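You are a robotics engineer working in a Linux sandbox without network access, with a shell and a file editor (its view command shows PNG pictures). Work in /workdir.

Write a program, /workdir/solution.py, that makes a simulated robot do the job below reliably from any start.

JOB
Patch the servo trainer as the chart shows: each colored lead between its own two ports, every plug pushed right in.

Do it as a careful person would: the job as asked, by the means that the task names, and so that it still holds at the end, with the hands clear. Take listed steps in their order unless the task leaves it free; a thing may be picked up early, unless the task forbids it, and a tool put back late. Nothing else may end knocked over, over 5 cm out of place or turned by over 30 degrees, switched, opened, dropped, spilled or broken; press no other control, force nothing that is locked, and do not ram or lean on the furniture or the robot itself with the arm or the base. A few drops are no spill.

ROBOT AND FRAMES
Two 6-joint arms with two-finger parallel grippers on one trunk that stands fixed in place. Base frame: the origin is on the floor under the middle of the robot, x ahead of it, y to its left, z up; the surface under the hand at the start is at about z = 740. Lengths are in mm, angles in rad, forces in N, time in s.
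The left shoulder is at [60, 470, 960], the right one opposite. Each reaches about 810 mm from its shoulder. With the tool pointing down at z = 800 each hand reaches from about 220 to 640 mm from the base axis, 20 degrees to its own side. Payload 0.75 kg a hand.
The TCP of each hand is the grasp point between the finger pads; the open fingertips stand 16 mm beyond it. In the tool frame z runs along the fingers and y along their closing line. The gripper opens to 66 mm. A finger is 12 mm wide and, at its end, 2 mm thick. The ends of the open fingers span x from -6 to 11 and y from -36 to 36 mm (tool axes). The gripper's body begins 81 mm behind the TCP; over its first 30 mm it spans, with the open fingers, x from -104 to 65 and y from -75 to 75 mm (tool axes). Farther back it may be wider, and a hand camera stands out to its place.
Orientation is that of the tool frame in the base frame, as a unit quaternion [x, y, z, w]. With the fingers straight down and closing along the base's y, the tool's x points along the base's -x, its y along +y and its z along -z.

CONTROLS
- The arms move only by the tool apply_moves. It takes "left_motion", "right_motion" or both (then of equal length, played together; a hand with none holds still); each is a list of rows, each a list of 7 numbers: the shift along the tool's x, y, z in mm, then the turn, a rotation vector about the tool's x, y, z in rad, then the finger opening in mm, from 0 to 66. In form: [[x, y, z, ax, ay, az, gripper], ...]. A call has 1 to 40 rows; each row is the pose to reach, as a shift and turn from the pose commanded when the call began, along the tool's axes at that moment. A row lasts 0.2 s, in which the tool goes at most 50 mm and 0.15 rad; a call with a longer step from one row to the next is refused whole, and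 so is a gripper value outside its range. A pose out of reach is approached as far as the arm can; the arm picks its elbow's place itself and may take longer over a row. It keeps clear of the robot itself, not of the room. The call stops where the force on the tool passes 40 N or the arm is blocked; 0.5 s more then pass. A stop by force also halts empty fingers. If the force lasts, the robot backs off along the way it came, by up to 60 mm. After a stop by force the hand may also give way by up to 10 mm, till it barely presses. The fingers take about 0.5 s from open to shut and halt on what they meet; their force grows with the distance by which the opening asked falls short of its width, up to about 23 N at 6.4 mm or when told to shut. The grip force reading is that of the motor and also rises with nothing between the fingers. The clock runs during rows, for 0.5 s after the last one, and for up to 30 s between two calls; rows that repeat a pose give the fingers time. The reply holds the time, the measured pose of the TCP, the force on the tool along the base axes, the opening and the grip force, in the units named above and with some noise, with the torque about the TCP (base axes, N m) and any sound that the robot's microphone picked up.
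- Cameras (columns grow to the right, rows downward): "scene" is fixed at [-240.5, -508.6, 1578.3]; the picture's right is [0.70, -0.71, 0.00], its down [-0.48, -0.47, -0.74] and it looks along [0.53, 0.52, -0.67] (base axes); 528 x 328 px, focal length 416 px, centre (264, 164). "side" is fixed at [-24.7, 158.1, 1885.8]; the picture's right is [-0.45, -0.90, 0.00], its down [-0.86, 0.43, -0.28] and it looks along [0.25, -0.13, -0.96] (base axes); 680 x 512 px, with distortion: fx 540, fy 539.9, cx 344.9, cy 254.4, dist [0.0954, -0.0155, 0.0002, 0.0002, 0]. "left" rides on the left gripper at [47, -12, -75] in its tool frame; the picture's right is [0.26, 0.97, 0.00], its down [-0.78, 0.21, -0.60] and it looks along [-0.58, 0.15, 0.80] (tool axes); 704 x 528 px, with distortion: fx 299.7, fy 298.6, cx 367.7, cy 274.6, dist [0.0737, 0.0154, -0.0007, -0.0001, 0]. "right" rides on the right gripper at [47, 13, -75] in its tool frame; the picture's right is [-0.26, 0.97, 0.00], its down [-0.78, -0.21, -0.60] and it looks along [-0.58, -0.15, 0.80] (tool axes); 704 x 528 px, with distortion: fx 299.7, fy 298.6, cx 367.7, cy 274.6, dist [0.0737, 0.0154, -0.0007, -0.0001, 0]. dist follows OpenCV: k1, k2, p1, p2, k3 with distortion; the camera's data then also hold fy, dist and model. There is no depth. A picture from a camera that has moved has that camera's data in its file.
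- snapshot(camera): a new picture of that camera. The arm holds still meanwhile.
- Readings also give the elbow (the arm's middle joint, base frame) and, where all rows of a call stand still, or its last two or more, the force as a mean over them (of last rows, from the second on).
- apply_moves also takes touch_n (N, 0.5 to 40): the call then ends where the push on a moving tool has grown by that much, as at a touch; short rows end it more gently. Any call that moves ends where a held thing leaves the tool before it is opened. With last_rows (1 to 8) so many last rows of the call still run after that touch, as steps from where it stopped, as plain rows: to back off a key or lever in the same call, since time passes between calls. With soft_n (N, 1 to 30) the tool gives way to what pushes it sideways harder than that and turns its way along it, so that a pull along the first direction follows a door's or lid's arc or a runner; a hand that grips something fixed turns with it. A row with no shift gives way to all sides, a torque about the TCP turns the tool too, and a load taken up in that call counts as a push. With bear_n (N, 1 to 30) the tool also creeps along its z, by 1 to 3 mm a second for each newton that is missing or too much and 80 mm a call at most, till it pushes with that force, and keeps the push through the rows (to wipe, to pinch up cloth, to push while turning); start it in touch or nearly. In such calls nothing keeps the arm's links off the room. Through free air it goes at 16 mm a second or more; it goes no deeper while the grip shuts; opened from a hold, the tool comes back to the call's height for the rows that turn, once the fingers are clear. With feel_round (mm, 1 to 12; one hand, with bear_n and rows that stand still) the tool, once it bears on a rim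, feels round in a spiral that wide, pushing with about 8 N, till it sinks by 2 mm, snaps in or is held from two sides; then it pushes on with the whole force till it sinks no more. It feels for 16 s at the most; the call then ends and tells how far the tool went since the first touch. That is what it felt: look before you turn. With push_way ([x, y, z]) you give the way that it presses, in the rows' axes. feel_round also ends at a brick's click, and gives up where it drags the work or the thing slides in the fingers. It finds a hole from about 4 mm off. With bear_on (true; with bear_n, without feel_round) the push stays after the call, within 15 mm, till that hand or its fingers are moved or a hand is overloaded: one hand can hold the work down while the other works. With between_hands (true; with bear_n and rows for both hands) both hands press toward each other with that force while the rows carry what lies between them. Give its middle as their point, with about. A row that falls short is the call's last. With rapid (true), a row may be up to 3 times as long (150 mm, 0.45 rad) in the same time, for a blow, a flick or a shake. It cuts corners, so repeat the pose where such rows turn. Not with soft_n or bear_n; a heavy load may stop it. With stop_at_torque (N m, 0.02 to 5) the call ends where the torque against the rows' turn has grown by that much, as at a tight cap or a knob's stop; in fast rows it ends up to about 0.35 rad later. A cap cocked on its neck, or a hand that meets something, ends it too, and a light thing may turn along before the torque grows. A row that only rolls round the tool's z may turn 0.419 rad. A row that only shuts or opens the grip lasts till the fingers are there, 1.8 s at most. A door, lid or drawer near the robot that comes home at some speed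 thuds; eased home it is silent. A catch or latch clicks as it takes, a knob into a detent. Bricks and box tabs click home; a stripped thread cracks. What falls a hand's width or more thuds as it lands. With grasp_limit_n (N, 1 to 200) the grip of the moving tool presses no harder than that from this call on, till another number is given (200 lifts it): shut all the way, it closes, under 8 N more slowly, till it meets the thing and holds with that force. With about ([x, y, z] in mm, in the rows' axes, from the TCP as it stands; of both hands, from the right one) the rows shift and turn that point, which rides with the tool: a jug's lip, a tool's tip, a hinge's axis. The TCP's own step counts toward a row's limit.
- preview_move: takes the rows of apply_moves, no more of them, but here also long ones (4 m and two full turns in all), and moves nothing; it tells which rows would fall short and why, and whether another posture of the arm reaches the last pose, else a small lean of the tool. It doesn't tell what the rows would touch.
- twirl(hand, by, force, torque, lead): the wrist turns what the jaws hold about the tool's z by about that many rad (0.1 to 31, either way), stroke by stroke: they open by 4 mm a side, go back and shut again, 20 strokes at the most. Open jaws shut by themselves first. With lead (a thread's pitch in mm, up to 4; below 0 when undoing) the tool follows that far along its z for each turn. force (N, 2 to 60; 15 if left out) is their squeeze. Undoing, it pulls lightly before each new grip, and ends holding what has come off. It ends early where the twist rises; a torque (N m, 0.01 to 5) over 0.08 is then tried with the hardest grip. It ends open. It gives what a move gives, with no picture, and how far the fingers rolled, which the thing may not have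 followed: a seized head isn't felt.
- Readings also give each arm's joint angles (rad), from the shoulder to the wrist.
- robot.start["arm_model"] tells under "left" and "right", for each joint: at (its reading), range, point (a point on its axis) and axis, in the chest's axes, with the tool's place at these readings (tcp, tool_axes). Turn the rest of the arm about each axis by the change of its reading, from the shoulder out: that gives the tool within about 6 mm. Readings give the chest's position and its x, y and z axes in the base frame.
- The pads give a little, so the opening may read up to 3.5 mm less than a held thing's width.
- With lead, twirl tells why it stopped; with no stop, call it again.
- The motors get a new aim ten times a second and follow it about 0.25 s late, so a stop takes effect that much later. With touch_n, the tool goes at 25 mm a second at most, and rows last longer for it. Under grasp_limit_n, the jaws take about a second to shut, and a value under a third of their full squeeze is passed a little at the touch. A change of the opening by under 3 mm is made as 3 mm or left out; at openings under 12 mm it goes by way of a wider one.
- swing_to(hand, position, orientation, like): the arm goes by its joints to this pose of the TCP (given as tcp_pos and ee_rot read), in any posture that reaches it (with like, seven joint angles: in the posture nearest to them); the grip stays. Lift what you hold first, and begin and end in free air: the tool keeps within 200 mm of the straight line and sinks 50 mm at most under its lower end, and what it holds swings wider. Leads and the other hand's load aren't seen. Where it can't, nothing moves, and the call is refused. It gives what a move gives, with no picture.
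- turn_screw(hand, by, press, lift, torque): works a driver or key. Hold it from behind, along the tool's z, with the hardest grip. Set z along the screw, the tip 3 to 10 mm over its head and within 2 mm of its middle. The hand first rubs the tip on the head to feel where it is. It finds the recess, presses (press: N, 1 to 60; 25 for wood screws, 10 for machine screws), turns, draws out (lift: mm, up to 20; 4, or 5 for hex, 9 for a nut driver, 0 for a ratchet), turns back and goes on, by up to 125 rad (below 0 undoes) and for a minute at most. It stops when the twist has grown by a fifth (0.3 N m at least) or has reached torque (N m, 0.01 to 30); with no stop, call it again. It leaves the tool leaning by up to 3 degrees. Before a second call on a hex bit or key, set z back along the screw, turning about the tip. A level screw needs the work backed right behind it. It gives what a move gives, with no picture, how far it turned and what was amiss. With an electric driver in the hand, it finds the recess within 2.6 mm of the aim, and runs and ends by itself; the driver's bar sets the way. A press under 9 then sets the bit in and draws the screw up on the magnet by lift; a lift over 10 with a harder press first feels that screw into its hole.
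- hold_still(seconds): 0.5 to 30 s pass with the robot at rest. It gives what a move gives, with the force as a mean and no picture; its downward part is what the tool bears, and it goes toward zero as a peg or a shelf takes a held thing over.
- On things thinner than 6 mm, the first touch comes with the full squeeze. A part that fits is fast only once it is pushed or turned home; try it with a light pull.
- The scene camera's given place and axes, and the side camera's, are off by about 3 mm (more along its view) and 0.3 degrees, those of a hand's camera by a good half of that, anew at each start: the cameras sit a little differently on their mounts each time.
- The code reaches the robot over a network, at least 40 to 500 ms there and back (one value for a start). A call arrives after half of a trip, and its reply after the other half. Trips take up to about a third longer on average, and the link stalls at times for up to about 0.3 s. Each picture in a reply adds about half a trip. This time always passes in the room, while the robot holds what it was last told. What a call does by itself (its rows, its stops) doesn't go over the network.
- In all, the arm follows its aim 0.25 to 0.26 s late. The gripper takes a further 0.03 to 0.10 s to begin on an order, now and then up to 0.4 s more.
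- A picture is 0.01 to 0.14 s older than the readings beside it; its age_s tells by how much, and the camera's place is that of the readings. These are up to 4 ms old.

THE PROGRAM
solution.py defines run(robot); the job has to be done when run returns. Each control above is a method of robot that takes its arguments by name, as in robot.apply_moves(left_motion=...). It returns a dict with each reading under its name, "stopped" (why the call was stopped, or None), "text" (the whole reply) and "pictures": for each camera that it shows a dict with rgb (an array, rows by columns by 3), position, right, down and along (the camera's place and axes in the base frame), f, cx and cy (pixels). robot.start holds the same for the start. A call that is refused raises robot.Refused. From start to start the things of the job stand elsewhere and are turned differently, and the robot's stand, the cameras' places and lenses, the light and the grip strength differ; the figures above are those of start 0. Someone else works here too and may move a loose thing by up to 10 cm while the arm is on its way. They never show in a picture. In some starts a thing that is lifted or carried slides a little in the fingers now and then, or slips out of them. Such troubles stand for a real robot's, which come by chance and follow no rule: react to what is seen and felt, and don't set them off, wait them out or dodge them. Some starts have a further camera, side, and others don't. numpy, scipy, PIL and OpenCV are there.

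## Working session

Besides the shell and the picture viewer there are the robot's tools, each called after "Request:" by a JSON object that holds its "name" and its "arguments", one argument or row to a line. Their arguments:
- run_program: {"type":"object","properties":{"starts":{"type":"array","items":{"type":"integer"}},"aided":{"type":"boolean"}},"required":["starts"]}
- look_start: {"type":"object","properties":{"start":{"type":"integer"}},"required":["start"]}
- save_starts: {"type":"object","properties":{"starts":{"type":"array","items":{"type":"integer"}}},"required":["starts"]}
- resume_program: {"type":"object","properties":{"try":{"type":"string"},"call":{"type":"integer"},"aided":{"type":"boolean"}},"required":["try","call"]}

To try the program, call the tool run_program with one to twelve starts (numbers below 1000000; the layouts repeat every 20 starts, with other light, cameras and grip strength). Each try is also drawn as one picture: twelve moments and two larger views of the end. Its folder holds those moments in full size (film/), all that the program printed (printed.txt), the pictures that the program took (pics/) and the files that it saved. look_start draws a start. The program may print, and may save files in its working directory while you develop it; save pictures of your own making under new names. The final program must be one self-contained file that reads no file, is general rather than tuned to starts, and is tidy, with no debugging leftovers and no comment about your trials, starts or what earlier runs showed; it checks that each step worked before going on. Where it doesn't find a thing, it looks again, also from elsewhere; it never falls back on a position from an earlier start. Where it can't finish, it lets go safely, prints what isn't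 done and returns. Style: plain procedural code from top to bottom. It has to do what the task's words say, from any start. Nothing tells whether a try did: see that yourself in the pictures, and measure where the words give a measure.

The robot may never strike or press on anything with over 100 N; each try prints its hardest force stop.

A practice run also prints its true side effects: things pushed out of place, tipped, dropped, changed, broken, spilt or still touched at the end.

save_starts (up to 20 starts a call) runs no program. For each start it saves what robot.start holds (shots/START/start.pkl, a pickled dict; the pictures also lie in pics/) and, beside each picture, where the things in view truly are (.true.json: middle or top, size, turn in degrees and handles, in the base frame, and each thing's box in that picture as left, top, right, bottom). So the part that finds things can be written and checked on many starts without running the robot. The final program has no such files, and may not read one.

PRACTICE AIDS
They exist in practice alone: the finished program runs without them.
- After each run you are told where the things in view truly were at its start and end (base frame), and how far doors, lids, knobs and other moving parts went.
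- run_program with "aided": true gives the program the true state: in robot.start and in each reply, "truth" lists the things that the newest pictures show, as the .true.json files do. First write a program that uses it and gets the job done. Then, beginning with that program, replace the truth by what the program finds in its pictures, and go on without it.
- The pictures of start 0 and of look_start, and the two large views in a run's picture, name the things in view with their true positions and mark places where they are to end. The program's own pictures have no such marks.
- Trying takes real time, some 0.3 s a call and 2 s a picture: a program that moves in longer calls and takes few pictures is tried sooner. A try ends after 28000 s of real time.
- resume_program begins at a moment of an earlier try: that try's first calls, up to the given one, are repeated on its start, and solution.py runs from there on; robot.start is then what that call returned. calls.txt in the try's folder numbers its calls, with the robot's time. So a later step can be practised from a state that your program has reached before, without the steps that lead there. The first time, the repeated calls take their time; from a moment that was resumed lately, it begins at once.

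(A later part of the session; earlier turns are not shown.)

Request:
{"name": "run_program", "arguments": {
  "starts": [181,183,185,194,195,196,197,199,190,189,182,192]
}}

```text
start 181: the program ran to its end; ended at 1341 s after 755 calls; force stops 0; side effects: none; picture: runs/034_start181/film.png
truly, at the start (base frame, mm): red lead middle [250.0, 327.0, 743.0]; red plug middle [252.0, 480.0, 747.0], turned 170.0 degrees; red plug middle [247.0, 174.0, 747.0], turned 9.0 degrees; yellow lead middle [336.0, -216.0, 743.0]; yellow plug middle [313.0, -65.0, 747.0], turned 180.0 degrees; yellow plug middle [362.0, -367.0, 747.0], turned 179.0 degrees; blue lead middle [271.0, -220.0, 743.0]; blue plug middle [254.0, -68.0, 747.0], turned 179.0 degrees; blue plug middle [296.0, -371.0, 747.0], turned 16.0 degrees; black lead middle [402.0, 388.0, 743.0]; black plug middle [344.0, 529.0, 747.0], turned 29.0 degrees; black plug middle [453.0, 243.0, 747.0], turned -167.0 degrees; green lead middle [415.0, 0.0, 743.0]; green plug middle [378.0, 260.0, 747.0], turned -180.0 degrees; green plug middle [450.0, -257.0, 747.0], turned 169.0 degrees; orange lead middle [466.0, 74.0, 743.0]
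truly, at the end (base frame, mm): red lead middle [424.0, 329.0, 778.0]; red plug middle [513.0, 358.0, 787.0], turned 87.0 degrees; red plug middle [513.0, 287.0, 787.0], turned -90.0 degrees; yellow lead middle [423.0, 164.0, 778.0]; yellow plug middle [513.0, 197.0, 787.0], turned -43.0 degrees; yellow plug middle [513.0, 127.0, 787.0], turned -28.0 degrees; blue lead middle [424.0, 2.0, 778.0]; blue plug middle [513.0, 38.0, 787.0], turned 89.0 degrees; blue plug middle [513.0, -33.0, 787.0], turned 89.0 degrees; black lead middle [428.0, -101.0, 769.0]; black plug middle [513.0, -78.0, 787.0], turned 30.0 degrees; black plug middle [513.0, -147.0, 787.0], turned 106.0 degrees; green lead middle [407.0, -41.0, 758.0]; green plug middle [513.0, 82.0, 787.0], turned 83.0 degrees; green plug middle [513.0, -193.0, 787.0], turned -161.0 degrees; orange lead middle [393.0, 21.0, 760.0]
All twelve plugs are right in.

start 183: the program ran to its end; ended at 1361 s after 913 calls; force stops 1, the hardest at 40 N; side effects: none; picture: runs/034_start183/film.png
truly, at the start (base frame, mm): red lead middle [257.0, 199.0, 743.0]; red plug middle [262.0, 352.0, 747.0], turned 169.0 degrees; red plug middle [251.0, 46.0, 747.0], turned 7.0 degrees; yellow lead middle [311.0, -271.0, 743.0]; yellow plug middle [314.0, -118.0, 747.0], turned 169.0 degrees; yellow plug middle [309.0, -424.0, 747.0], turned 169.0 degrees; blue lead middle [249.0, -258.0, 743.0]; blue plug middle [256.0, -105.0, 747.0], turned 170.0 degrees; blue plug middle [249.0, -411.0, 747.0], turned 7.0 degrees; black lead middle [340.0, 252.0, 743.0]; black plug middle [343.0, 404.0, 747.0], turned 5.0 degrees; black plug middle [327.0, 99.0, 747.0], turned 169.0 degrees; green lead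 middle [477.0, 15.0, 743.0]; green plug middle [492.0, 278.0, 747.0], turned 167.0 degrees; green plug middle [465.0, -247.0, 747.0], turned 168.0 degrees; orange lead middle [413.0, -38.0, 743.0]
truly, at the end (base frame, mm): red lead middle [424.0, 228.0, 779.0]; red plug middle [513.0, 258.0, 787.0], turned 91.0 degrees; red plug middle [513.0, 187.0, 787.0], turned -121.0 degrees; yellow lead middle [424.0, 70.0, 776.0]; yellow plug middle [513.0, 98.0, 787.0], turned -71.0 degrees; yellow plug middle [513.0, 27.0, 787.0], turned -90.0 degrees; blue lead middle [424.0, -100.0, 778.0]; blue plug middle [513.0, -62.0, 787.0], turned 57.0 degrees; blue plug middle [513.0, -133.0, 787.0], turned -90.0 degrees; black lead middle [442.0, -214.0, 768.0]; black plug middle [513.0, -177.0, 787.0], turned 85.0 degrees; black plug middle [513.0, -248.0, 787.0], turned 91.0 degrees; green lead middle [388.0, -146.0, 761.0]; green plug middle [513.0, -18.0, 787.0], turned -89.0 degrees; green plug middle [513.0, -292.0, 787.0], turned -117.0 degrees; orange lead middle [376.0, -86.0, 755.0]
All twelve plugs are right in.

start 185: the program ran to its end; ended at 1071 s after 730 calls; force stops 1, the hardest at 40 N; side effects: none; picture: runs/034_start185/film.png
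truly, at the start (base frame, mm): red lead middle [217.0, 160.0, 743.0]; red plug middle [213.0, 313.0, 747.0], turned 172.0 degrees; red plug middle [219.0, 7.0, 747.0], turned 11.0 degrees; yellow lead middle [369.0, -397.0, 743.0]; yellow plug middle [416.0, -252.0, 747.0], turned 153.0 degrees; yellow plug middle [324.0, -543.0, 747.0], turned 152.0 degrees; blue lead middle [235.0, -213.0, 743.0]; blue plug middle [253.0, -61.0, 747.0], turned 166.0 degrees; blue plug middle [224.0, -365.0, 747.0], turned 3.0 degrees; black lead middle [286.0, 184.0, 743.0]; black plug middle [286.0, 337.0, 747.0], turned 7.0 degrees; black plug middle [277.0, 31.0, 747.0], turned 170.0 degrees; green lead middle [371.0, -164.0, 743.0]; green plug middle [422.0, 94.0, 747.0], turned 159.0 degrees; green plug middle [322.0, -422.0, 747.0], turned 160.0 degrees; orange lead middle [360.0, 88.0, 743.0]
truly, at the end (base frame, mm): red lead middle [374.0, 227.0, 778.0]; red plug middle [463.0, 257.0, 787.0], turned -88.0 degrees; red plug middle [463.0, 187.0, 787.0], turned -126.0 degrees; yellow lead middle [374.0, 61.0, 774.0]; yellow plug middle [463.0, 98.0, 787.0], turned 89.0 degrees; yellow plug middle [463.0, 28.0, 787.0], turned -92.0 degrees; blue lead middle [374.0, -99.0, 778.0]; blue plug middle [463.0, -62.0, 787.0], turned -57.0 degrees; blue plug middle [463.0, -132.0, 787.0], turned 155.0 degrees; black lead middle [373.0, -208.0, 777.0]; black plug middle [463.0, -177.0, 787.0], turned 23.0 degrees; black plug middle [463.0, -248.0, 787.0], turned 70.0 degrees; green lead middle [338.0, -146.0, 761.0]; green plug middle [463.0, -17.0, 787.0], turned 34.0 degrees; green plug middle [463.0, -292.0, 787.0], turned 87.0 degrees; orange lead middle [325.0, -88.0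, 757.0]
All twelve plugs are right in.

start 194: the program ran to its end; ended at 1088 s after 816 calls; force stops 1, the hardest at 40 N; side effects: none; picture: runs/034_start194/film.png
truly, at the start (base frame, mm): red lead middle [224.0, 159.0, 743.0]; red plug middle [216.0, 311.0, 747.0], turned 174.0 degrees; red plug middle [230.0, 6.0, 747.0], turned 12.0 degrees; yellow lead middle [292.0, -334.0, 743.0]; yellow plug middle [284.0, -181.0, 747.0], turned 174.0 degrees; yellow plug middle [302.0, -487.0, 747.0], turned 173.0 degrees; blue lead middle [234.0, -285.0, 743.0]; blue plug middle [230.0, -132.0, 747.0], turned 175.0 degrees; blue plug middle [247.0, -437.0, 747.0], turned 12.0 degrees; black lead middle [285.0, 173.0, 743.0]; black plug middle [283.0, 326.0, 747.0], turned 7.0 degrees; black plug middle [277.0, 20.0, 747.0], turned 171.0 degrees; green lead middle [319.0, 17.0, 743.0]; green plug middle [322.0, 280.0, 747.0], turned 170.0 degrees; green plug middle [318.0, -246.0, 747.0], turned 170.0 degrees; orange lead middle [423.0, 2.0, 743.0]
truly, at the end (base frame, mm): red lead middle [374.0, 223.0, 779.0]; red plug middle [463.0, 258.0, 787.0], turned 136.0 degrees; red plug middle [463.0, 188.0, 787.0], turned 15.0 degrees; yellow lead middle [373.0, 65.0, 777.0]; yellow plug middle [463.0, 98.0, 787.0], turned 90.0 degrees; yellow plug middle [463.0, 28.0, 787.0], turned 101.0 degrees; blue lead middle [374.0, -99.0, 779.0]; blue plug middle [463.0, -62.0, 787.0], turned 87.0 degrees; blue plug middle [463.0, -132.0, 787.0], turned -72.0 degrees; black lead middle [373.0, -207.0, 777.0]; black plug middle [463.0, -177.0, 787.0], turned 89.0 degrees; black plug middle [463.0, -247.0, 787.0], turned -91.0 degrees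; green lead middle [344.0, -135.0, 762.0]; green plug middle [463.0, -17.0, 787.0], turned -89.0 degrees; green plug middle [463.0, -292.0, 787.0], turned -90.0 degrees; orange lead middle [336.0, -81.0, 754.0]
All twelve plugs are right in.

start 195: the program ran to its end; ended at 1501 s after 877 calls; force stops 2, the hardest at 40 N; side effects: none; picture: runs/034_start195/film.png
truly, at the start (base frame, mm): red lead middle [221.0, 247.0, 743.0]; red plug middle [215.0, 400.0, 747.0], turned 173.0 degrees; red plug middle [225.0, 94.0, 747.0], turned 12.0 degrees; yellow lead middle [288.0, -261.0, 743.0]; yellow plug middle [277.0, -108.0, 747.0], turned 175.0 degrees; yellow plug middle [300.0, -413.0, 747.0], turned 174.0 degrees; blue lead middle [228.0, -230.0, 743.0]; blue plug middle [241.0, -77.0, 747.0], turned 168.0 degrees; blue plug middle [224.0, -382.0, 747.0], turned 5.0 degrees; black lead middle [317.0, 221.0, 743.0]; black plug middle [293.0, 372.0, 747.0], turned 16.0 degrees; black plug middle [332.0, 69.0, 747.0], turned 179.0 degrees; green lead middle [427.0, 3.0, 744.0]; green plug middle [394.0, 260.0, 747.0], turned 8.0 degrees; green plug middle [436.0, -251.0, 747.0], turned 156.0 degrees; orange lead middle [419.0, 58.0, 743.0]
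truly, at the end (base frame, mm): red lead middle [374.0, 222.0, 778.0]; red plug middle [463.0, 257.0, 787.0], turned -43.0 degrees; red plug middle [463.0, 188.0, 787.0], turned 127.0 degrees; yellow lead middle [373.0, 65.0, 777.0]; yellow plug middle [463.0, 98.0, 787.0], turned 90.0 degrees; yellow plug middle [463.0, 27.0, 787.0], turned -163.0 degrees; blue lead middle [374.0, -99.0, 778.0]; blue plug middle [463.0, -63.0, 787.0], turned 88.0 degrees; blue plug middle [463.0, -132.0, 787.0], turned -144.0 degrees; black lead middle [373.0, -208.0, 779.0]; black plug middle [463.0, -178.0, 787.0], turned -120.0 degrees; black plug middle [463.0, -248.0, 787.0], turned -95.0 degrees; green lead middle [340.0, -146.0, 761.0]; green plug middle [463.0, -18.0, 787.0], turned -88.0 degrees; green plug middle [463.0, -292.0, 787.0], turned 92.0 degrees; orange lead middle [345.0, -108.0, 756.0]
All twelve plugs are right in.

start 196: the program ran to its end; ended at 2226 s after 1377 calls; force stops 1, the hardest at 40 N; side effects: none; picture: runs/034_start196/film.png
truly, at the start (base frame, mm): red lead middle [259.0, 275.0, 743.0]; red plug middle [255.0, 428.0, 747.0], turned 173.0 degrees; red plug middle [262.0, 122.0, 747.0], turned 11.0 degrees; yellow lead middle [313.0, -175.0, 743.0]; yellow plug middle [320.0, -23.0, 747.0], turned 168.0 degrees; yellow plug middle [308.0, -328.0, 747.0], turned 168.0 degrees; blue lead middle [257.0, -166.0, 743.0]; blue plug middle [272.0, -14.0, 747.0], turned 167.0 degrees; blue plug middle [251.0, -319.0, 747.0], turned 4.0 degrees; black lead middle [364.0, 280.0, 743.0]; black plug middle [334.0, 429.0, 747.0], turned 18.0 degrees; black plug middle [386.0, 128.0, 747.0], turned -178.0 degrees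; green lead middle [498.0, -98.0, 743.0]; green plug middle [505.0, 165.0, 747.0], turned 169.0 degrees; green plug middle [492.0, -361.0, 747.0], turned 169.0 degrees; orange lead middle [370.0, -15.0, 743.0]
truly, at the end (base frame, mm): red lead middle [424.0, 273.0, 778.0]; red plug middle [513.0, 308.0, 787.0], turned -53.0 degrees; red plug middle [513.0, 238.0, 787.0], turned 14.0 degrees; yellow lead middle [423.0, 115.0, 777.0]; yellow plug middle [513.0, 148.0, 787.0], turned 77.0 degrees; yellow plug middle [513.0, 78.0, 787.0], turned 92.0 degrees; blue lead middle [475.0, -75.0, 787.0]; blue plug middle [513.0, -12.0, 787.0], turned 90.0 degrees; blue plug middle [513.0, -82.0, 787.0], turned -120.0 degrees; black lead middle [426.0, -168.0, 769.0]; black plug middle [513.0, -127.0, 787.0], turned -90.0 degrees; black plug middle [513.0, -197.0, 787.0], turned 174.0 degrees; green lead middle [389.0, -100.0, 759.0]; green plug middle [513.0, 33.0, 787.0], turned -89.0 degrees; green plug middle [513.0, -242.0, 787.0], turned 160.0 degrees; orange lead middle [371.0, -39.0, 758.0]
All twelve plugs are right in.

start 197: the program ran to its end; ended at 1463 s after 862 calls; force stops 0; side effects: none; picture: runs/034_start197/film.png
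truly, at the start (base frame, mm): red lead middle [283.0, 239.0, 743.0]; red plug middle [277.0, 392.0, 747.0], turned 173.0 degrees; red plug middle [288.0, 86.0, 747.0], turned 12.0 degrees; yellow lead middle [338.0, -294.0, 743.0]; yellow plug middle [318.0, -143.0, 747.0], turned 19.0 degrees; yellow plug middle [363.0, -446.0, 747.0], turned -179.0 degrees; blue lead middle [265.0, -256.0, 743.0]; blue plug middle [252.0, -104.0, 747.0], turned 178.0 degrees; blue plug middle [285.0, -408.0, 747.0], turned 15.0 degrees; black lead middle [373.0, 198.0, 745.0]; black plug middle [345.0, 348.0, 747.0], turned 8.0 degrees; black plug middle [438.0, 61.0, 751.0], turned -159.0 degrees; green lead middle [440.0, 18.0, 743.0]; green plug middle [448.0, 281.0, 747.0], turned 169.0 degrees; green plug middle [434.0, -245.0, 747.0], turned 169.0 degrees; orange lead middle [382.0, 20.0, 743.0]
truly, at the end (base frame, mm): red lead middle [424.0, 273.0, 778.0]; red plug middle [513.0, 308.0, 787.0], turned 88.0 degrees; red plug middle [513.0, 237.0, 787.0], turned -23.0 degrees; yellow lead middle [466.0, 134.0, 768.0]; yellow plug middle [513.0, 148.0, 787.0], turned 33.0 degrees; yellow plug middle [513.0, 78.0, 787.0], turned 90.0 degrees; blue lead middle [424.0, -50.0, 778.0]; blue plug middle [513.0, -12.0, 787.0], turned 89.0 degrees; blue plug middle [513.0, -83.0, 787.0], turned 106.0 degrees; black lead middle [423.0, -158.0, 778.0]; black plug middle [513.0, -127.0, 787.0], turned 6.0 degrees; black plug middle [513.0, -197.0, 787.0], turned -120.0 degrees; green lead middle [392.0, -88.0, 758.0]; green plug middle [513.0, 33.0, 787.0], turned -88.0 degrees; green plug middle [513.0, -242.0, 787.0], turned 114.0 degrees; orange lead middle [372.0, -38.0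, 756.0]
All twelve plugs are right in.

start 199: the program ran to its end; ended at 1162 s after 821 calls; force stops 0; side effects: none; picture: runs/034_start199/film.png
truly, at the start (base frame, mm): red lead middle [258.0, 214.0, 743.0]; red plug middle [251.0, 367.0, 747.0], turned 173.0 degrees; red plug middle [263.0, 62.0, 747.0], turned 12.0 degrees; yellow lead middle [401.0, -289.0, 743.0]; yellow plug middle [443.0, -142.0, 747.0], turned 155.0 degrees; yellow plug middle [360.0, -437.0, 747.0], turned 154.0 degrees; blue lead middle [307.0, -201.0, 743.0]; blue plug middle [336.0, -51.0, 747.0], turned 162.0 degrees; blue plug middle [287.0, -353.0, 747.0], turned -1.0 degrees; black lead middle [308.0, 292.0, 743.0]; black plug middle [300.0, 444.0, 747.0], turned 10.0 degrees; black plug middle [307.0, 139.0, 747.0], turned 173.0 degrees; green lead middle [415.0, 51.0, 744.0]; green plug middle [489.0, 303.0, 747.0], turned 155.0 degrees; green plug middle [365.0, -206.0, 747.0], turned 158.0 degrees; orange lead middle [440.0, 125.0, 743.0]
truly, at the end (base frame, mm): red lead middle [424.0, 278.0, 778.0]; red plug middle [513.0, 307.0, 787.0], turned 88.0 degrees; red plug middle [513.0, 237.0, 787.0], turned -87.0 degrees; yellow lead middle [423.0, 113.0, 778.0]; yellow plug middle [513.0, 148.0, 787.0], turned 117.0 degrees; yellow plug middle [513.0, 77.0, 787.0], turned -54.0 degrees; blue lead middle [424.0, -47.0, 779.0]; blue plug middle [513.0, -12.0, 787.0], turned 91.0 degrees; blue plug middle [513.0, -82.0, 787.0], turned 74.0 degrees; black lead middle [436.0, -158.0, 768.0]; black plug middle [513.0, -127.0, 787.0], turned -82.0 degrees; black plug middle [513.0, -198.0, 787.0], turned -90.0 degrees; green lead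 middle [388.0, -100.0, 761.0]; green plug middle [513.0, 33.0, 787.0], turned -89.0 degrees; green plug middle [513.0, -243.0, 787.0], turned -90.0 degrees; orange lead middle [376.0, -38.0, 755.0]
All twelve plugs are right in.

start 190: the program ran to its end; ended at 1185 s after 815 calls; force stops 0; side effects: none; picture: runs/034_start190/film.png
truly, at the start (base frame, mm): red lead middle [251.0, 237.0, 743.0]; red plug middle [252.0, 390.0, 747.0], turned 171.0 degrees; red plug middle [248.0, 84.0, 747.0], turned 9.0 degrees; yellow lead middle [316.0, -181.0, 743.0]; yellow plug middle [327.0, -29.0, 747.0], turned 167.0 degrees; yellow plug middle [308.0, -334.0, 747.0], turned 166.0 degrees; blue lead middle [335.0, -294.0, 743.0]; blue plug middle [338.0, -140.0, 747.0], turned 172.0 degrees; blue plug middle [340.0, -446.0, 747.0], turned 9.0 degrees; black lead middle [331.0, 243.0, 743.0]; black plug middle [332.0, 396.0, 747.0], turned 6.0 degrees; black plug middle [321.0, 91.0, 747.0], turned 170.0 degrees; green lead middle [459.0, 117.0, 743.0]; green plug middle [478.0, 380.0, 747.0], turned 7.0 degrees; green plug middle [439.0, -145.0, 747.0], turned 166.0 degrees; orange lead middle [489.0, 116.0, 743.0]
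truly, at the end (base frame, mm): red lead middle [424.0, 277.0, 778.0]; red plug middle [513.0, 307.0, 787.0], turned 90.0 degrees; red plug middle [513.0, 237.0, 787.0], turned -125.0 degrees; yellow lead middle [423.0, 114.0, 778.0]; yellow plug middle [513.0, 147.0, 787.0], turned -76.0 degrees; yellow plug middle [513.0, 77.0, 787.0], turned 148.0 degrees; blue lead middle [424.0, -50.0, 777.0]; blue plug middle [513.0, -12.0, 787.0], turned 87.0 degrees; blue plug middle [513.0, -82.0, 787.0], turned -98.0 degrees; black lead middle [441.0, -169.0, 768.0]; black plug middle [513.0, -128.0, 787.0], turned -101.0 degrees; black plug middle [513.0, -198.0, 787.0], turned -180.0 degrees; green lead middle [393.0, -89.0, 759.0]; green plug middle [513.0, 32.0, 787.0], turned -89.0 degrees; green plug middle [513.0, -242.0, 787.0], turned -90.0 degrees; orange lead middle [382.0, -43.0, 756.0]
All twelve plugs are right in.

start 189: the program ran to its end; ended at 1281 s after 914 calls; force stops 1, the hardest at 40 N; side effects: none; picture: runs/034_start189/film.png
truly, at the start (base frame, mm): red lead middle [267.0, 266.0, 743.0]; red plug middle [256.0, 419.0, 747.0], turned 174.0 degrees; red plug middle [275.0, 113.0, 747.0], turned 13.0 degrees; yellow lead middle [440.0, -300.0, 743.0]; yellow plug middle [437.0, -147.0, 747.0], turned 172.0 degrees; yellow plug middle [446.0, -453.0, 747.0], turned 172.0 degrees; blue lead middle [346.0, -253.0, 743.0]; blue plug middle [342.0, -100.0, 747.0], turned 175.0 degrees; blue plug middle [359.0, -405.0, 747.0], turned 12.0 degrees; black lead middle [445.0, 178.0, 744.0]; black plug middle [492.0, 312.0, 747.0], turned 163.0 degrees; black plug middle [320.0, 116.0, 747.0], turned 162.0 degrees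; green lead middle [479.0, -6.0, 744.0]; green plug middle [414.0, 248.0, 747.0], turned -148.0 degrees; green plug middle [504.0, -267.0, 747.0], turned 179.0 degrees; orange lead middle [384.0, 54.0, 743.0]
truly, at the end (base frame, mm): red lead middle [424.0, 278.0, 778.0]; red plug middle [513.0, 307.0, 787.0], turned 90.0 degrees; red plug middle [513.0, 237.0, 787.0], turned -95.0 degrees; yellow lead middle [424.0, 118.0, 775.0]; yellow plug middle [513.0, 148.0, 787.0], turned 82.0 degrees; yellow plug middle [513.0, 77.0, 787.0], turned -84.0 degrees; blue lead middle [424.0, -48.0, 778.0]; blue plug middle [513.0, -13.0, 787.0], turned 89.0 degrees; blue plug middle [513.0, -83.0, 787.0], turned 98.0 degrees; black lead middle [424.0, -157.0, 777.0]; black plug middle [513.0, -127.0, 787.0], turned -95.0 degrees; black plug middle [513.0, -198.0, 787.0], turned -163.0 degrees; green lead middle [394.0, -88.0, 760.0]; green plug middle [513.0, 33.0, 787.0], turned -89.0 degrees; green plug middle [513.0, -242.0, 787.0], turned -97.0 degrees; orange lead middle [375.0, -40.0, 755.0]
All twelve plugs are right in.

start 182: the program ran to its end; ended at 1600 s after 960 calls; force stops 4, the hardest at 42 N; side effects: none; picture: runs/034_start182/film.png
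truly, at the start (base frame, mm): red lead middle [279.0, 355.0, 743.0]; red plug middle [273.0, 508.0, 747.0], turned 173.0 degrees; red plug middle [283.0, 202.0, 747.0], turned 12.0 degrees; yellow lead middle [336.0, -175.0, 743.0]; yellow plug middle [334.0, -22.0, 747.0], turned 172.0 degrees; yellow plug middle [340.0, -328.0, 747.0], turned 171.0 degrees; blue lead middle [268.0, -211.0, 743.0]; blue plug middle [259.0, -57.0, 747.0], turned 176.0 degrees; blue plug middle [286.0, -362.0, 747.0], turned 13.0 degrees; black lead middle [296.0, 203.0, 743.0]; black plug middle [316.0, 355.0, 747.0], turned -1.0 degrees; black plug middle [267.0, 53.0, 747.0], turned 162.0 degrees; green lead middle [347.0, 118.0, 743.0]; green plug middle [355.0, 381.0, 747.0], turned 169.0 degrees; green plug middle [341.0, -145.0, 747.0], turned 169.0 degrees; orange lead middle [464.0, 107.0, 743.0]
truly, at the end (base frame, mm): red lead middle [424.0, 323.0, 779.0]; red plug middle [513.0, 358.0, 787.0], turned 90.0 degrees; red plug middle [513.0, 287.0, 787.0], turned -87.0 degrees; yellow lead middle [434.0, 146.0, 767.0]; yellow plug middle [513.0, 198.0, 787.0], turned 24.0 degrees; yellow plug middle [513.0, 127.0, 787.0], turned 81.0 degrees; blue lead middle [425.0, 0.0, 778.0]; blue plug middle [513.0, 38.0, 787.0], turned 89.0 degrees; blue plug middle [513.0, -33.0, 787.0], turned 92.0 degrees; black lead middle [447.0, -121.0, 769.0]; black plug middle [513.0, -77.0, 787.0], turned 90.0 degrees; black plug middle [513.0, -148.0, 787.0], turned 90.0 degrees; green lead middle [437.0, 1.0, 768.0]; green plug middle [512.0, 83.0, 787.0], turned 64.0 degrees; green plug middle [512.0, -192.0, 787.0], turned 93.0 degrees; orange lead middle [377.0, 10.0, 755.0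]
All twelve plugs are right in.

start 192: the program ran to its end; ended at 1492 s after 1009 calls; force stops 2, the hardest at 40 N; side effects: none; picture: runs/034_start192/film.png
truly, at the start (base frame, mm): red lead middle [326.0, 348.0, 743.0]; red plug middle [365.0, 496.0, 747.0], turned 156.0 degrees; red plug middle [286.0, 201.0, 747.0], turned -5.0 degrees; yellow lead middle [350.0, -252.0, 743.0]; yellow plug middle [332.0, -100.0, 747.0], turned 178.0 degrees; yellow plug middle [371.0, -404.0, 747.0], turned 177.0 degrees; blue lead middle [267.0, -201.0, 743.0]; blue plug middle [253.0, -49.0, 747.0], turned 178.0 degrees; blue plug middle [288.0, -353.0, 747.0], turned 15.0 degrees; black lead middle [412.0, 355.0, 743.0]; black plug middle [406.0, 506.0, 747.0], turned 14.0 degrees; black plug middle [390.0, 204.0, 747.0], turned 161.0 degrees; green lead middle [427.0, 93.0, 743.0]; green plug middle [471.0, 353.0, 747.0], turned 167.0 degrees; green plug middle [382.0, -166.0, 747.0], turned 162.0 degrees; orange lead middle [476.0, 56.0, 743.0]
truly, at the end (base frame, mm): red lead middle [424.0, 273.0, 779.0]; red plug middle [513.0, 308.0, 787.0], turned 90.0 degrees; red plug middle [513.0, 237.0, 787.0], turned -74.0 degrees; yellow lead middle [433.0, 109.0, 771.0]; yellow plug middle [513.0, 147.0, 787.0], turned 90.0 degrees; yellow plug middle [513.0, 78.0, 787.0], turned -91.0 degrees; blue lead middle [424.0, -49.0, 779.0]; blue plug middle [513.0, -13.0, 787.0], turned 89.0 degrees; blue plug middle [513.0, -83.0, 787.0], turned 42.0 degrees; black lead middle [423.0, -158.0, 778.0]; black plug middle [513.0, -127.0, 787.0], turned -175.0 degrees; black plug middle [513.0, -197.0, 787.0], turned 108.0 degrees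; green lead middle [390.0, -94.0, 760.0]; green plug middle [513.0, 32.0, 787.0], turned -88.0 degrees; green plug middle [513.0, -242.0, 787.0], turned -95.0 degrees; orange lead middle [374.0, -39.0, 755.0]
All twelve plugs are right in.
```

```bash
cd /workdir && for r in runs/034_*; do echo "== $r"; grep -E "THUD|STOP|pick failed|REVERSED|TUG|not seen|PULL OUT|SHED|DRAW|SWUNG|END" $r/log.txt | cut -c1-150; grep -c JOB $r/log.txt; done
```

```text
== runs/034_start181
[410 v57] DRAW [-22.3  39.1   0. ]
[755 v88] END 1340.7 [0, 1, 2, 3, 4, 5, 6, 7, 8, 9, 10, 11] cpu 63 MB 341
15
== runs/034_start182
[731 v80] STOP stopped in row 9 (left hand): the force on the tool passed its limit at 40 N (the readings are from after the stop); the commanded pose
[747 v82] STOP stopped in row 10 (left hand): the force on the tool passed its limit at 40 N (the readings are from after the stop); the commanded pos
[775 v86] STOP stopped in row 8 (left hand): the force on the tool passed its limit at 42 N (the readings are from after the stop); the commanded pose
[803 v90] STOP stopped in row 10 (left hand): the force on the tool passed its limit at 40 N (the readings are from after the stop); the commanded pos
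[960 v120] END 1600.3 [0, 1, 2, 3, 4, 5, 6, 7, 8, 9, 10, 11] cpu 77 MB 338
17
== runs/034_start183
[369 v50] STOP stopped in row 2 (right hand): the force on the tool passed its limit at 40 N (the readings are from after the stop); the commanded pos
[913 v99] END 1361.1 [0, 1, 2, 3, 4, 5, 6, 7, 8, 9, 10, 11] cpu 74 MB 375
14
== runs/034_start185
[464 v62] STOP stopped in row 2 (right hand): the force on the tool passed its limit at 40 N (the readings are from after the stop); the commanded pos
[730 v87] END 1070.9 [0, 1, 2, 3, 4, 5, 6, 7, 8, 9, 10, 11] cpu 64 MB 374
13
== runs/034_start189
[547 v66] STOP stopped in row 1 (left hand): the force on the tool passed its limit at 40 N (the readings are from after the stop); the commanded pose
[550 v66] pick failed
[557 v67] TUG yellow [-127.5   40. ] [-27.2 147.5] [-144.8   72.4] left (0, 5, 0, 180) 10.0
[914 v100] END 1281.0 [0, 1, 2, 3, 4, 5, 6, 7, 8, 9, 10, 11] cpu 76 MB 358
16
== runs/034_start190
[328 v48] not seen from hover
[815 v92] END 1185.2 [0, 1, 2, 3, 4, 5, 6, 7, 8, 9, 10, 11] cpu 63 MB 359
15
== runs/034_start192
[138 v33] TUG orange [ -27.  -207.5] [-200.    -2.8] [-129.2 -231.7] right (0, 5, 10, 180) 12.2
[251 v47] STOP stopped in row 2 (left hand): the force on the tool passed its limit at 40 N (the readings are from after the stop); the commanded pose
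[659 v76] STOP stopped in row 2 (left hand): the force on the tool passed its limit at 40 N (the readings are from after the stop); the commanded pose
[1009 v110] END 1492.2 [0, 1, 2, 3, 4, 5, 6, 7, 8, 9, 10, 11] cpu 79 MB 360
14
== runs/034_start194
[186 v36] STOP stopped in row 2 (right hand): the force on the tool passed its limit at 40 N (the readings are from after the stop); the commanded pos
[202 v38] DRAW [21.9 39.3  0. ]
[816 v89] END 1087.9 [0, 1, 2, 3, 4, 5, 6, 7, 8, 9, 10, 11] cpu 68 MB 374
12
== runs/034_start195
[506 v63] not seen from hover
[511 v64] TUG green [ -72. -254.] [-103.5  -37.3] [-130.6 -281. ] right (0, 5, 0, 180) 11.5
[674 v79] STOP stopped in row 2 (right hand): the force on the tool passed its limit at 40 N (the readings are from after the stop); the commanded pos
[768 v88] STOP stopped in row 2 (right hand): the force on the tool passed its limit at 40 N (the readings are from after the stop); the commanded pos
[877 v100] END 1501.1 [0, 1, 2, 3, 4, 5, 6, 7, 8, 9, 10, 11] cpu 76 MB 375
15
== runs/034_start196
[67 v27] TUG green [-18.  73.] [-188.5  -67. ] [-141.9   34.5] left (0, 5, 20, 180) 16.7
[107 v35] pick failed
[261 v53] pick failed
[290 v61] pick failed
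[318 v69] pick failed
[328 v72] not seen from hover
[461 v88] STOP stopped in row 1 (left hand): the held thing left the tool; the commanded pose is now the measured one []
[856 v118] STOP stopped in row 7 (left hand): the force on the tool passed its limit at 40 N (the readings are from after the stop); the commanded pos
[1255 v153] SHED
[1259 v154] SHED
[1263 v155] SHED
[1267 v156] SHED
[1286 v158] DRAW [-44.8  -3.9   0. ]
[1291 v159] SHED
[1295 v160] SHED
[1299 v161] SHED
[1303 v162] SHED
[1322 v164] DRAW [-39.2  22.1   0. ]
[1377 v170] END 2225.5 [0, 1, 2, 3, 4, 5, 6, 7, 8, 9, 10, 11] cpu 116 MB 361
23
== runs/034_start197
[813 v118] DRAW [21.5 39.5  0. ]
[862 v124] END 1463.0 [0, 1, 2, 3, 4, 5, 6, 7, 8, 9, 10, 11] cpu 80 MB 358
14
== runs/034_start199
[821 v88] END 1161.6 [0, 1, 2, 3, 4, 5, 6, 7, 8, 9, 10, 11] cpu 67 MB 363
14
```

```bash
cd /workdir && for r in runs/034_*; do echo "== $r"; grep -E "seated" $r/log.txt | tail -17 | awk '$5!="None" && $6!="h0"{printf "%s:%s ", substr($4,1,2), $5}'; echo; done
```

```text
== runs/034_start181
re:21.4 re:21.1 re:29.8 re:30.0 or:30.3 ye:29.9 ye:30.6 gr:29.9 bl:30.0 bl:30.4 bl:30.2 bl:29.8 gr:29.9 or:29.9 
== runs/034_start182
or:26.7 or:26.6 re:29.9 re:30.3 or:30.4 ye:30.0 ye:30.6 gr:29.5 bl:30.0 bl:30.1 bl:30.2 bl:30.1 gr:29.4 or:30.0 
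== runs/034_start183
ye:24.0 ye:24.1 re:30.0 re:30.1 or:30.3 ye:29.9 ye:30.3 gr:30.1 bl:30.1 bl:30.0 bl:30.0 bl:29.6 gr:30.0 or:30.1 
== runs/034_start185
bl:26.6 bl:26.2 re:29.9 re:30.1 or:30.3 ye:29.9 ye:30.3 gr:30.0 bl:30.1 bl:30.1 bl:29.9 bl:29.9 gr:30.1 or:29.9 
== runs/034_start189
re:21.9 re:21.0 re:30.0 re:30.1 or:30.4 ye:30.0 ye:30.5 gr:30.2 bl:30.2 bl:30.0 bl:30.1 bl:30.2 gr:29.9 or:30.1 
== runs/034_start190
bl:18.7 bl:18.4 re:29.9 re:30.2 or:30.5 ye:30.0 ye:30.6 gr:30.2 bl:30.0 bl:30.3 bl:29.9 bl:30.2 gr:30.0 or:30.1 
== runs/034_start192
ye:25.7 ye:23.9 re:29.8 re:30.2 or:30.4 ye:30.0 ye:30.1 gr:30.1 bl:30.0 bl:30.2 bl:30.1 bl:30.2 gr:30.0 or:30.2 
== runs/034_start194
re:18.4 re:18.6 re:30.0 re:30.2 or:30.4 ye:30.2 ye:30.5 gr:30.3 bl:30.0 bl:30.2 bl:30.1 bl:30.1 gr:30.0 or:30.1 
== runs/034_start195
ye:18.3 ye:19.7 re:29.9 re:30.2 or:30.3 ye:30.1 ye:30.4 gr:30.2 bl:30.0 bl:30.4 bl:30.0 bl:30.0 gr:29.8 or:29.9 
== runs/034_start196
ye:23.1 ye:23.0 re:29.9 re:30.2 or:30.1 ye:29.7 ye:30.2 gr:30.1 bl:30.1 bl:30.0 bl:30.1 bl:30.1 gr:29.9 or:30.3 
== runs/034_start197
gr:14.9 gr:29.7 re:29.8 re:30.3 or:30.3 ye:30.0 ye:30.5 gr:30.0 bl:30.0 bl:30.1 bl:30.0 bl:30.1 bl:30.2 gr:29.9 or:30.2 
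== runs/034_start199
re:21.4 re:21.1 re:29.8 re:30.2 or:30.4 ye:30.0 ye:30.7 gr:30.2 bl:30.3 bl:30.3 bl:30.1 bl:30.1 gr:29.9 or:30.2 
```

```bash
cd /workdir && grep -vE "socket|covers" runs/034_start182/log.txt | awk -F'[][ ]' '$2>560' | cut -c1-230 | head -120
```

```text
[565 v66] creep  0:0.1,0.3,1.7/4 0:1.0,0.1,0.0/7 0:1.9,-0.2,0.8/8 0:3.3,-0.3,-0.2/10 0:4.6,0.2,0.2/9 0:5.9,0.2,0.1/8 0:7.1,-0.1,-0.2/8
[587 v66] creep snap 0:7.9,0.4,0.0/8 0:9.4,0.1,-0.2/9 0:10.3,0.0,-0.2/10 0:10.7,-0.1,-0.2/11 3:11.6,-0.0,-0.2/12 3:12.6,0.0,-0.1/12 3:13.4,0.2,0.0/8 3:14.8,0.1,-0.1/12 3:16.1,0.1,-0.0/11 3:17.3,-0.1,-0.2/12 3:18.4,0.0,-0.2/13 3:18
[593 v67] search done; missing set()
[593 v67] JOB black (-250,5,7.0,-100) -> 9 left (-3, 25, 0, 180) 10.0 False False -107.0
[595 v68] hover (-252,3,7.0,-101) h41 s1.00 e17 r8 p8 t0 ((-3, 25, 0, 180), np.float64(10.4)) True
[600 v68] grip [1.5 1.7 0.5] 12.9 [-5.3 10.6  3.6]
[602 v68] lay down at (-160,40,8.0,-0)
[612 v69] search done; missing set()
[612 v69] JOB black (-163,48,7.0,16) -> 9 right (-3, 25, 10, 0) 3.5 True False -107.0
[616 v70] hover (-164,47,8.1,15) h45 s0.98 e21 r6 p5 t0 ((-3, 25, 10, 0), np.float64(3.6)) True
[621 v70] grip [-1.5  0.8 -1.5] 14.6 [-2.4 -7.8  5.1]
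[625 v71] grip check 7.1 14.6 [-1.7 -0.5  1.7] 6 tip [-2.  -0.5 -3.2]
[628 v72] grip check 10.2 14.6 [ 1.4  0.  -0.4] 1 tip [ 1.4  0.  -0.8]
[628 v72] ring 28 [ 0.   0.4 -0. ] 0.1
[638 v72] creep  0:-2.6,-0.1,1.5/1 0:-0.1,-0.1,1.4/4 0:0.3,-1.4,-0.5/8 3:2.6,-1.2,0.1/8 3:4.8,-0.5,-0.5/10 3:6.2,-0.3,-0.4/9 3:7.4,-0.4,-0.3/8
[657 v72] creep snap 0:8.8,-0.4,-0.8/6 0:9.9,-0.3,-0.5/9 0:10.9,-0.5,-0.8/8 0:11.3,-0.4,-0.8/10 3:12.0,-0.2,-0.4/10 3:12.2,-0.2,-0.4/11 6:12.9,0.0,-0.6/12 6:13.5,0.0,-0.6/14 9:17.8,-0.3,-0.3/10 5:19.2,-0.3,-0.5/14 5:19.9,-0.0,-0.7
[669 v75] search done; missing set()
[669 v75] JOB black (-193,-54,7.0,134) -> 8 right (4, 25, 0, 0) 2.1 True False -107.0
[673 v76] hover (-195,-61,9.9,136) h39 s0.85 e20 r5 p3 t0 ((-3, 25, 0, 0), np.float64(1.9)) True
[678 v76] grip [ 0.3 -0.2 -0.2] 13.5 [ -8.9 -10.2   2.2]
[682 v77] grip check 14.9 13.5 [-3.1  0.  -0.9] 8 tip [-3.6  0.  -7.8]
[685 v78] grip check 13.6 13.5 [-0.3  0.   0.4] 0 tip [-0.3  0.  -0. ]
[685 v78] ring 23 [ 0.   0.5 -0.2] 0.0
[696 v78] creep  0:-1.6,-1.1,-1.0/7 0:-0.3,-0.3,-0.6/8 0:0.6,0.5,-0.1/8 0:2.4,0.5,1.2/7 0:4.8,0.2,0.7/5 0:5.8,0.3,0.5/8 0:6.8,0.2,0.9/4 0:7.2,0.4,0.2/9
[713 v78] creep snap 0:7.4,0.3,0.3/7 3:9.4,-0.1,0.4/9 3:10.5,0.1,0.7/12 3:10.8,0.2,0.6/11 6:14.0,0.1,0.6/10 2:15.5,-0.2,0.6/11 2:17.0,0.1,0.4/11 2:17.5,-0.0,0.3/13 5:19.0,0.1,0.0/18 5:19.5,0.0,-0.4/22 8:19.7,0.4,-0.3/26 11:19.9,0.
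[719 v79] search done; missing set()
[719 v79] JOB yellow (-176,-96,7.1,86) -> 3 left (-3, 5, -10, 0) 15.9 True False -107.0
[723 v80] hover (-175,-96,7.1,85) h38 s0.79 e16 r5 p15 t5 ((-3, 5, -10, 0), np.float64(14.8)) True
[728 v80] grip [-2.6 -1.6  2.8] 15.4 [-2.7  2.6  8.8]
[731 v80] STOP stopped in row 9 (left hand): the force on the tool passed its limit at 40 N (the readings are from after the stop); the commanded pose is now the measured one []
[731 v80] lay down at (-175,-93,4.7,85)
[737 v81] search done; missing set()
[737 v81] JOB yellow (-102,4,7.0,44) -> 3 left (-3, 25, 0, 0) 2.0 True False -107.0
[739 v82] hover (-103,3,6.8,43) h33 s0.70 e13 r1 p8 t5 ((4, 25, 0, 0), np.float64(6.1)) True
[744 v82] grip [-0.3  1.1 -0.3] 12.9 [-4.9  4.4 10. ]
[747 v82] STOP stopped in row 10 (left hand): the force on the tool passed its limit at 40 N (the readings are from after the stop); the commanded pose is now the measured one []
[747 v82] lay down at (-103,3,7.1,43)
[763 v85] search done; missing set()
[763 v85] JOB yellow (-104,5,6.9,43) -> 3 left (-3, 25, -10, 0) 5.6 True False -157.0
[767 v86] hover (-104,5,6.9,43) h41 s0.84 e17 r4 p12 t5 ((4, 25, 0, 0), np.float64(2.1)) True
[772 v86] grip [-0.9 -3.3  0.3] 13.3 [-0.3  0.6  3.6]
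[775 v86] STOP stopped in row 8 (left hand): the force on the tool passed its limit at 42 N (the readings are from after the stop); the commanded pose is now the measured one []
[775 v86] lay down at (-103,5,7.2,43)
[791 v89] search done; missing set()
[791 v89] JOB yellow (-103,5,7.0,39) -> 3 left (4, 25, 0, 0) 5.8 True False -107.0
[795 v90] hover (-103,5,6.8,39) h39 s0.81 e15 r2 p7 t5 ((4, 25, 0, 0), np.float64(2.4)) True
[800 v90] grip [-0.3  0.6  0.3] 12.7 [  8.7 -12.4  -0.5]
[803 v90] STOP stopped in row 10 (left hand): the force on the tool passed its limit at 40 N (the readings are from after the stop); the commanded pose is now the measured one []
[803 v90] lay down at (-102,5,6.5,39)
[837 v102] travel failed -16.541402090685438
[839 v102] travel failed -24.133194471609954
[856 v109] search done; missing set()
[856 v109] JOB yellow (-100,5,7.0,37) -> 3 left (4, 25, -10, 0) 4.1 True False -107.0
[858 v110] hover (-103,6,6.8,37) h41 s0.84 e18 r3 p10 t5 ((4, 25, -10, 0), np.float64(2.9)) True
[863 v110] grip [-0.  -1.4  0.4] 13.5 [-3.5  4.6  4.8]
[867 v111] grip check 35.7 12.9 [ 0.6  0.5 -1.7] -13 tip [-0.6  0.5  8.8]
[870 v112] grip check 30.9 12.9 [-0.3  0.   0.4] 0 tip [-0.4  0.  -0. ]
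[870 v112] ring 31 [ 0.  -0.  -0.6] -0.0
[880 v112] creep  0:-2.3,-0.2,0.1/10 0:0.1,-0.3,1.4/9 0:2.1,-0.8,0.5/10 0:2.6,-0.2,-0.1/9 3:4.6,0.2,-0.3/8 3:6.4,0.5,-0.3/11 3:8.5,0.4,-0.2/12
[898 v112] creep snap 0:9.3,0.3,-0.1/11 0:9.8,0.2,-0.3/10 3:10.9,0.3,-0.2/10 3:11.2,0.2,-0.3/10 6:12.4,0.1,-0.4/16 6:14.1,0.1,-0.2/15 6:15.3,0.5,-0.1/15 6:17.6,0.2,-0.3/14 6:18.0,0.2,-0.4/17 9:19.1,0.3,-0.3/20 9:19.9,0.3,-0.6/24 9
[904 v113] search done; missing set()
[904 v113] JOB yellow (-191,-60,7.0,-117) -> 4 left (-3, 25, 10, 0) 2.3 True False -107.0
[906 v114] hover (-193,-61,6.9,-118) h43 s0.91 e19 r8 p13 t5 ((-3, 25, 10, 0), np.float64(2.3)) True
[911 v114] grip [1.1 1.8 0.2] 13.5 [-5.7  6.5  4.1]
[915 v115] grip check 31.9 13.5 [-0.7  0.   0. ] -1 tip [-0.7  0.   0.4]
[918 v116] grip check 30.4 13.5 [-0.7  0.   0.6] 1 tip [-0.7  0.  -0.2]
[918 v116] ring 22 [ 0.  -0.1 -0.3] -0.0
[928 v116] creep  0:-3.6,0.8,-1.4/1 3:0.2,0.6,2.2/5 0:2.3,-0.6,0.1/9 0:3.3,-0.8,2.1/6 0:5.2,-0.5,1.8/-2 0:6.2,-0.3,0.6/11 0:7.5,-0.2,0.5/9
[945 v116] creep snap 0:8.5,-0.5,0.6/10 0:8.5,-0.5,0.3/12 3:10.0,-0.2,0.6/12 3:10.9,-0.0,0.4/14 3:11.1,-0.0,0.4/13 6:13.9,-0.2,0.6/10 6:16.8,-0.4,0.4/13 6:18.1,-0.4,0.3/17 6:18.6,-0.5,0.0/20 9:19.6,-0.7,-0.6/24 9:19.7,-0.7,-0.6/27
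[951 v117] seated red 29.9 h47 s0.98 e24 r9 p2 t2
[951 v117] seated red 30.3 h34 s1.00 e15 r0 p6 t4
[951 v117] seated orange 30.4 h22 s0.92 e14 r0 p8 t4
[951 v117] seated yellow 30.0 h0 s0.00 e0 r0 p0 t0
[953 v118] seated yellow 30.0 h39 s0.81 e24 r9 p9 t5
[953 v118] seated yellow 30.6 h31 s0.91 e15 r0 p3 t1
[953 v118] seated green 29.5 h21 s1.00 e15 r0 p6 t4
[953 v118] seated blue 30.0 h0 s0.00 e0 r0 p4 t2
[955 v119] seated blue 30.0 h42 s0.88 e24 r9 p8 t5
[955 v119] seated blue 30.1 h24 s0.67 e14 r0 p5 t4
[955 v119] seated black 30.2 h20 s0.87 e15 r0 p7 t4
[955 v119] seated black 30.0 h0 s0.00 e0 r0 p4 t4
[959 v120] seated black 30.1 h41 s0.87 e23 r8 p6 t0
[959 v120] seated green 29.4 h42 s0.88 e21 r6 p7 t3
[959 v120] seated orange 30.0 h46 s1.00 e22 r7 p3 t1
[960 v120] END 1600.3 [0, 1, 2, 3, 4, 5, 6, 7, 8, 9, 10, 11] cpu 77 MB 338
```

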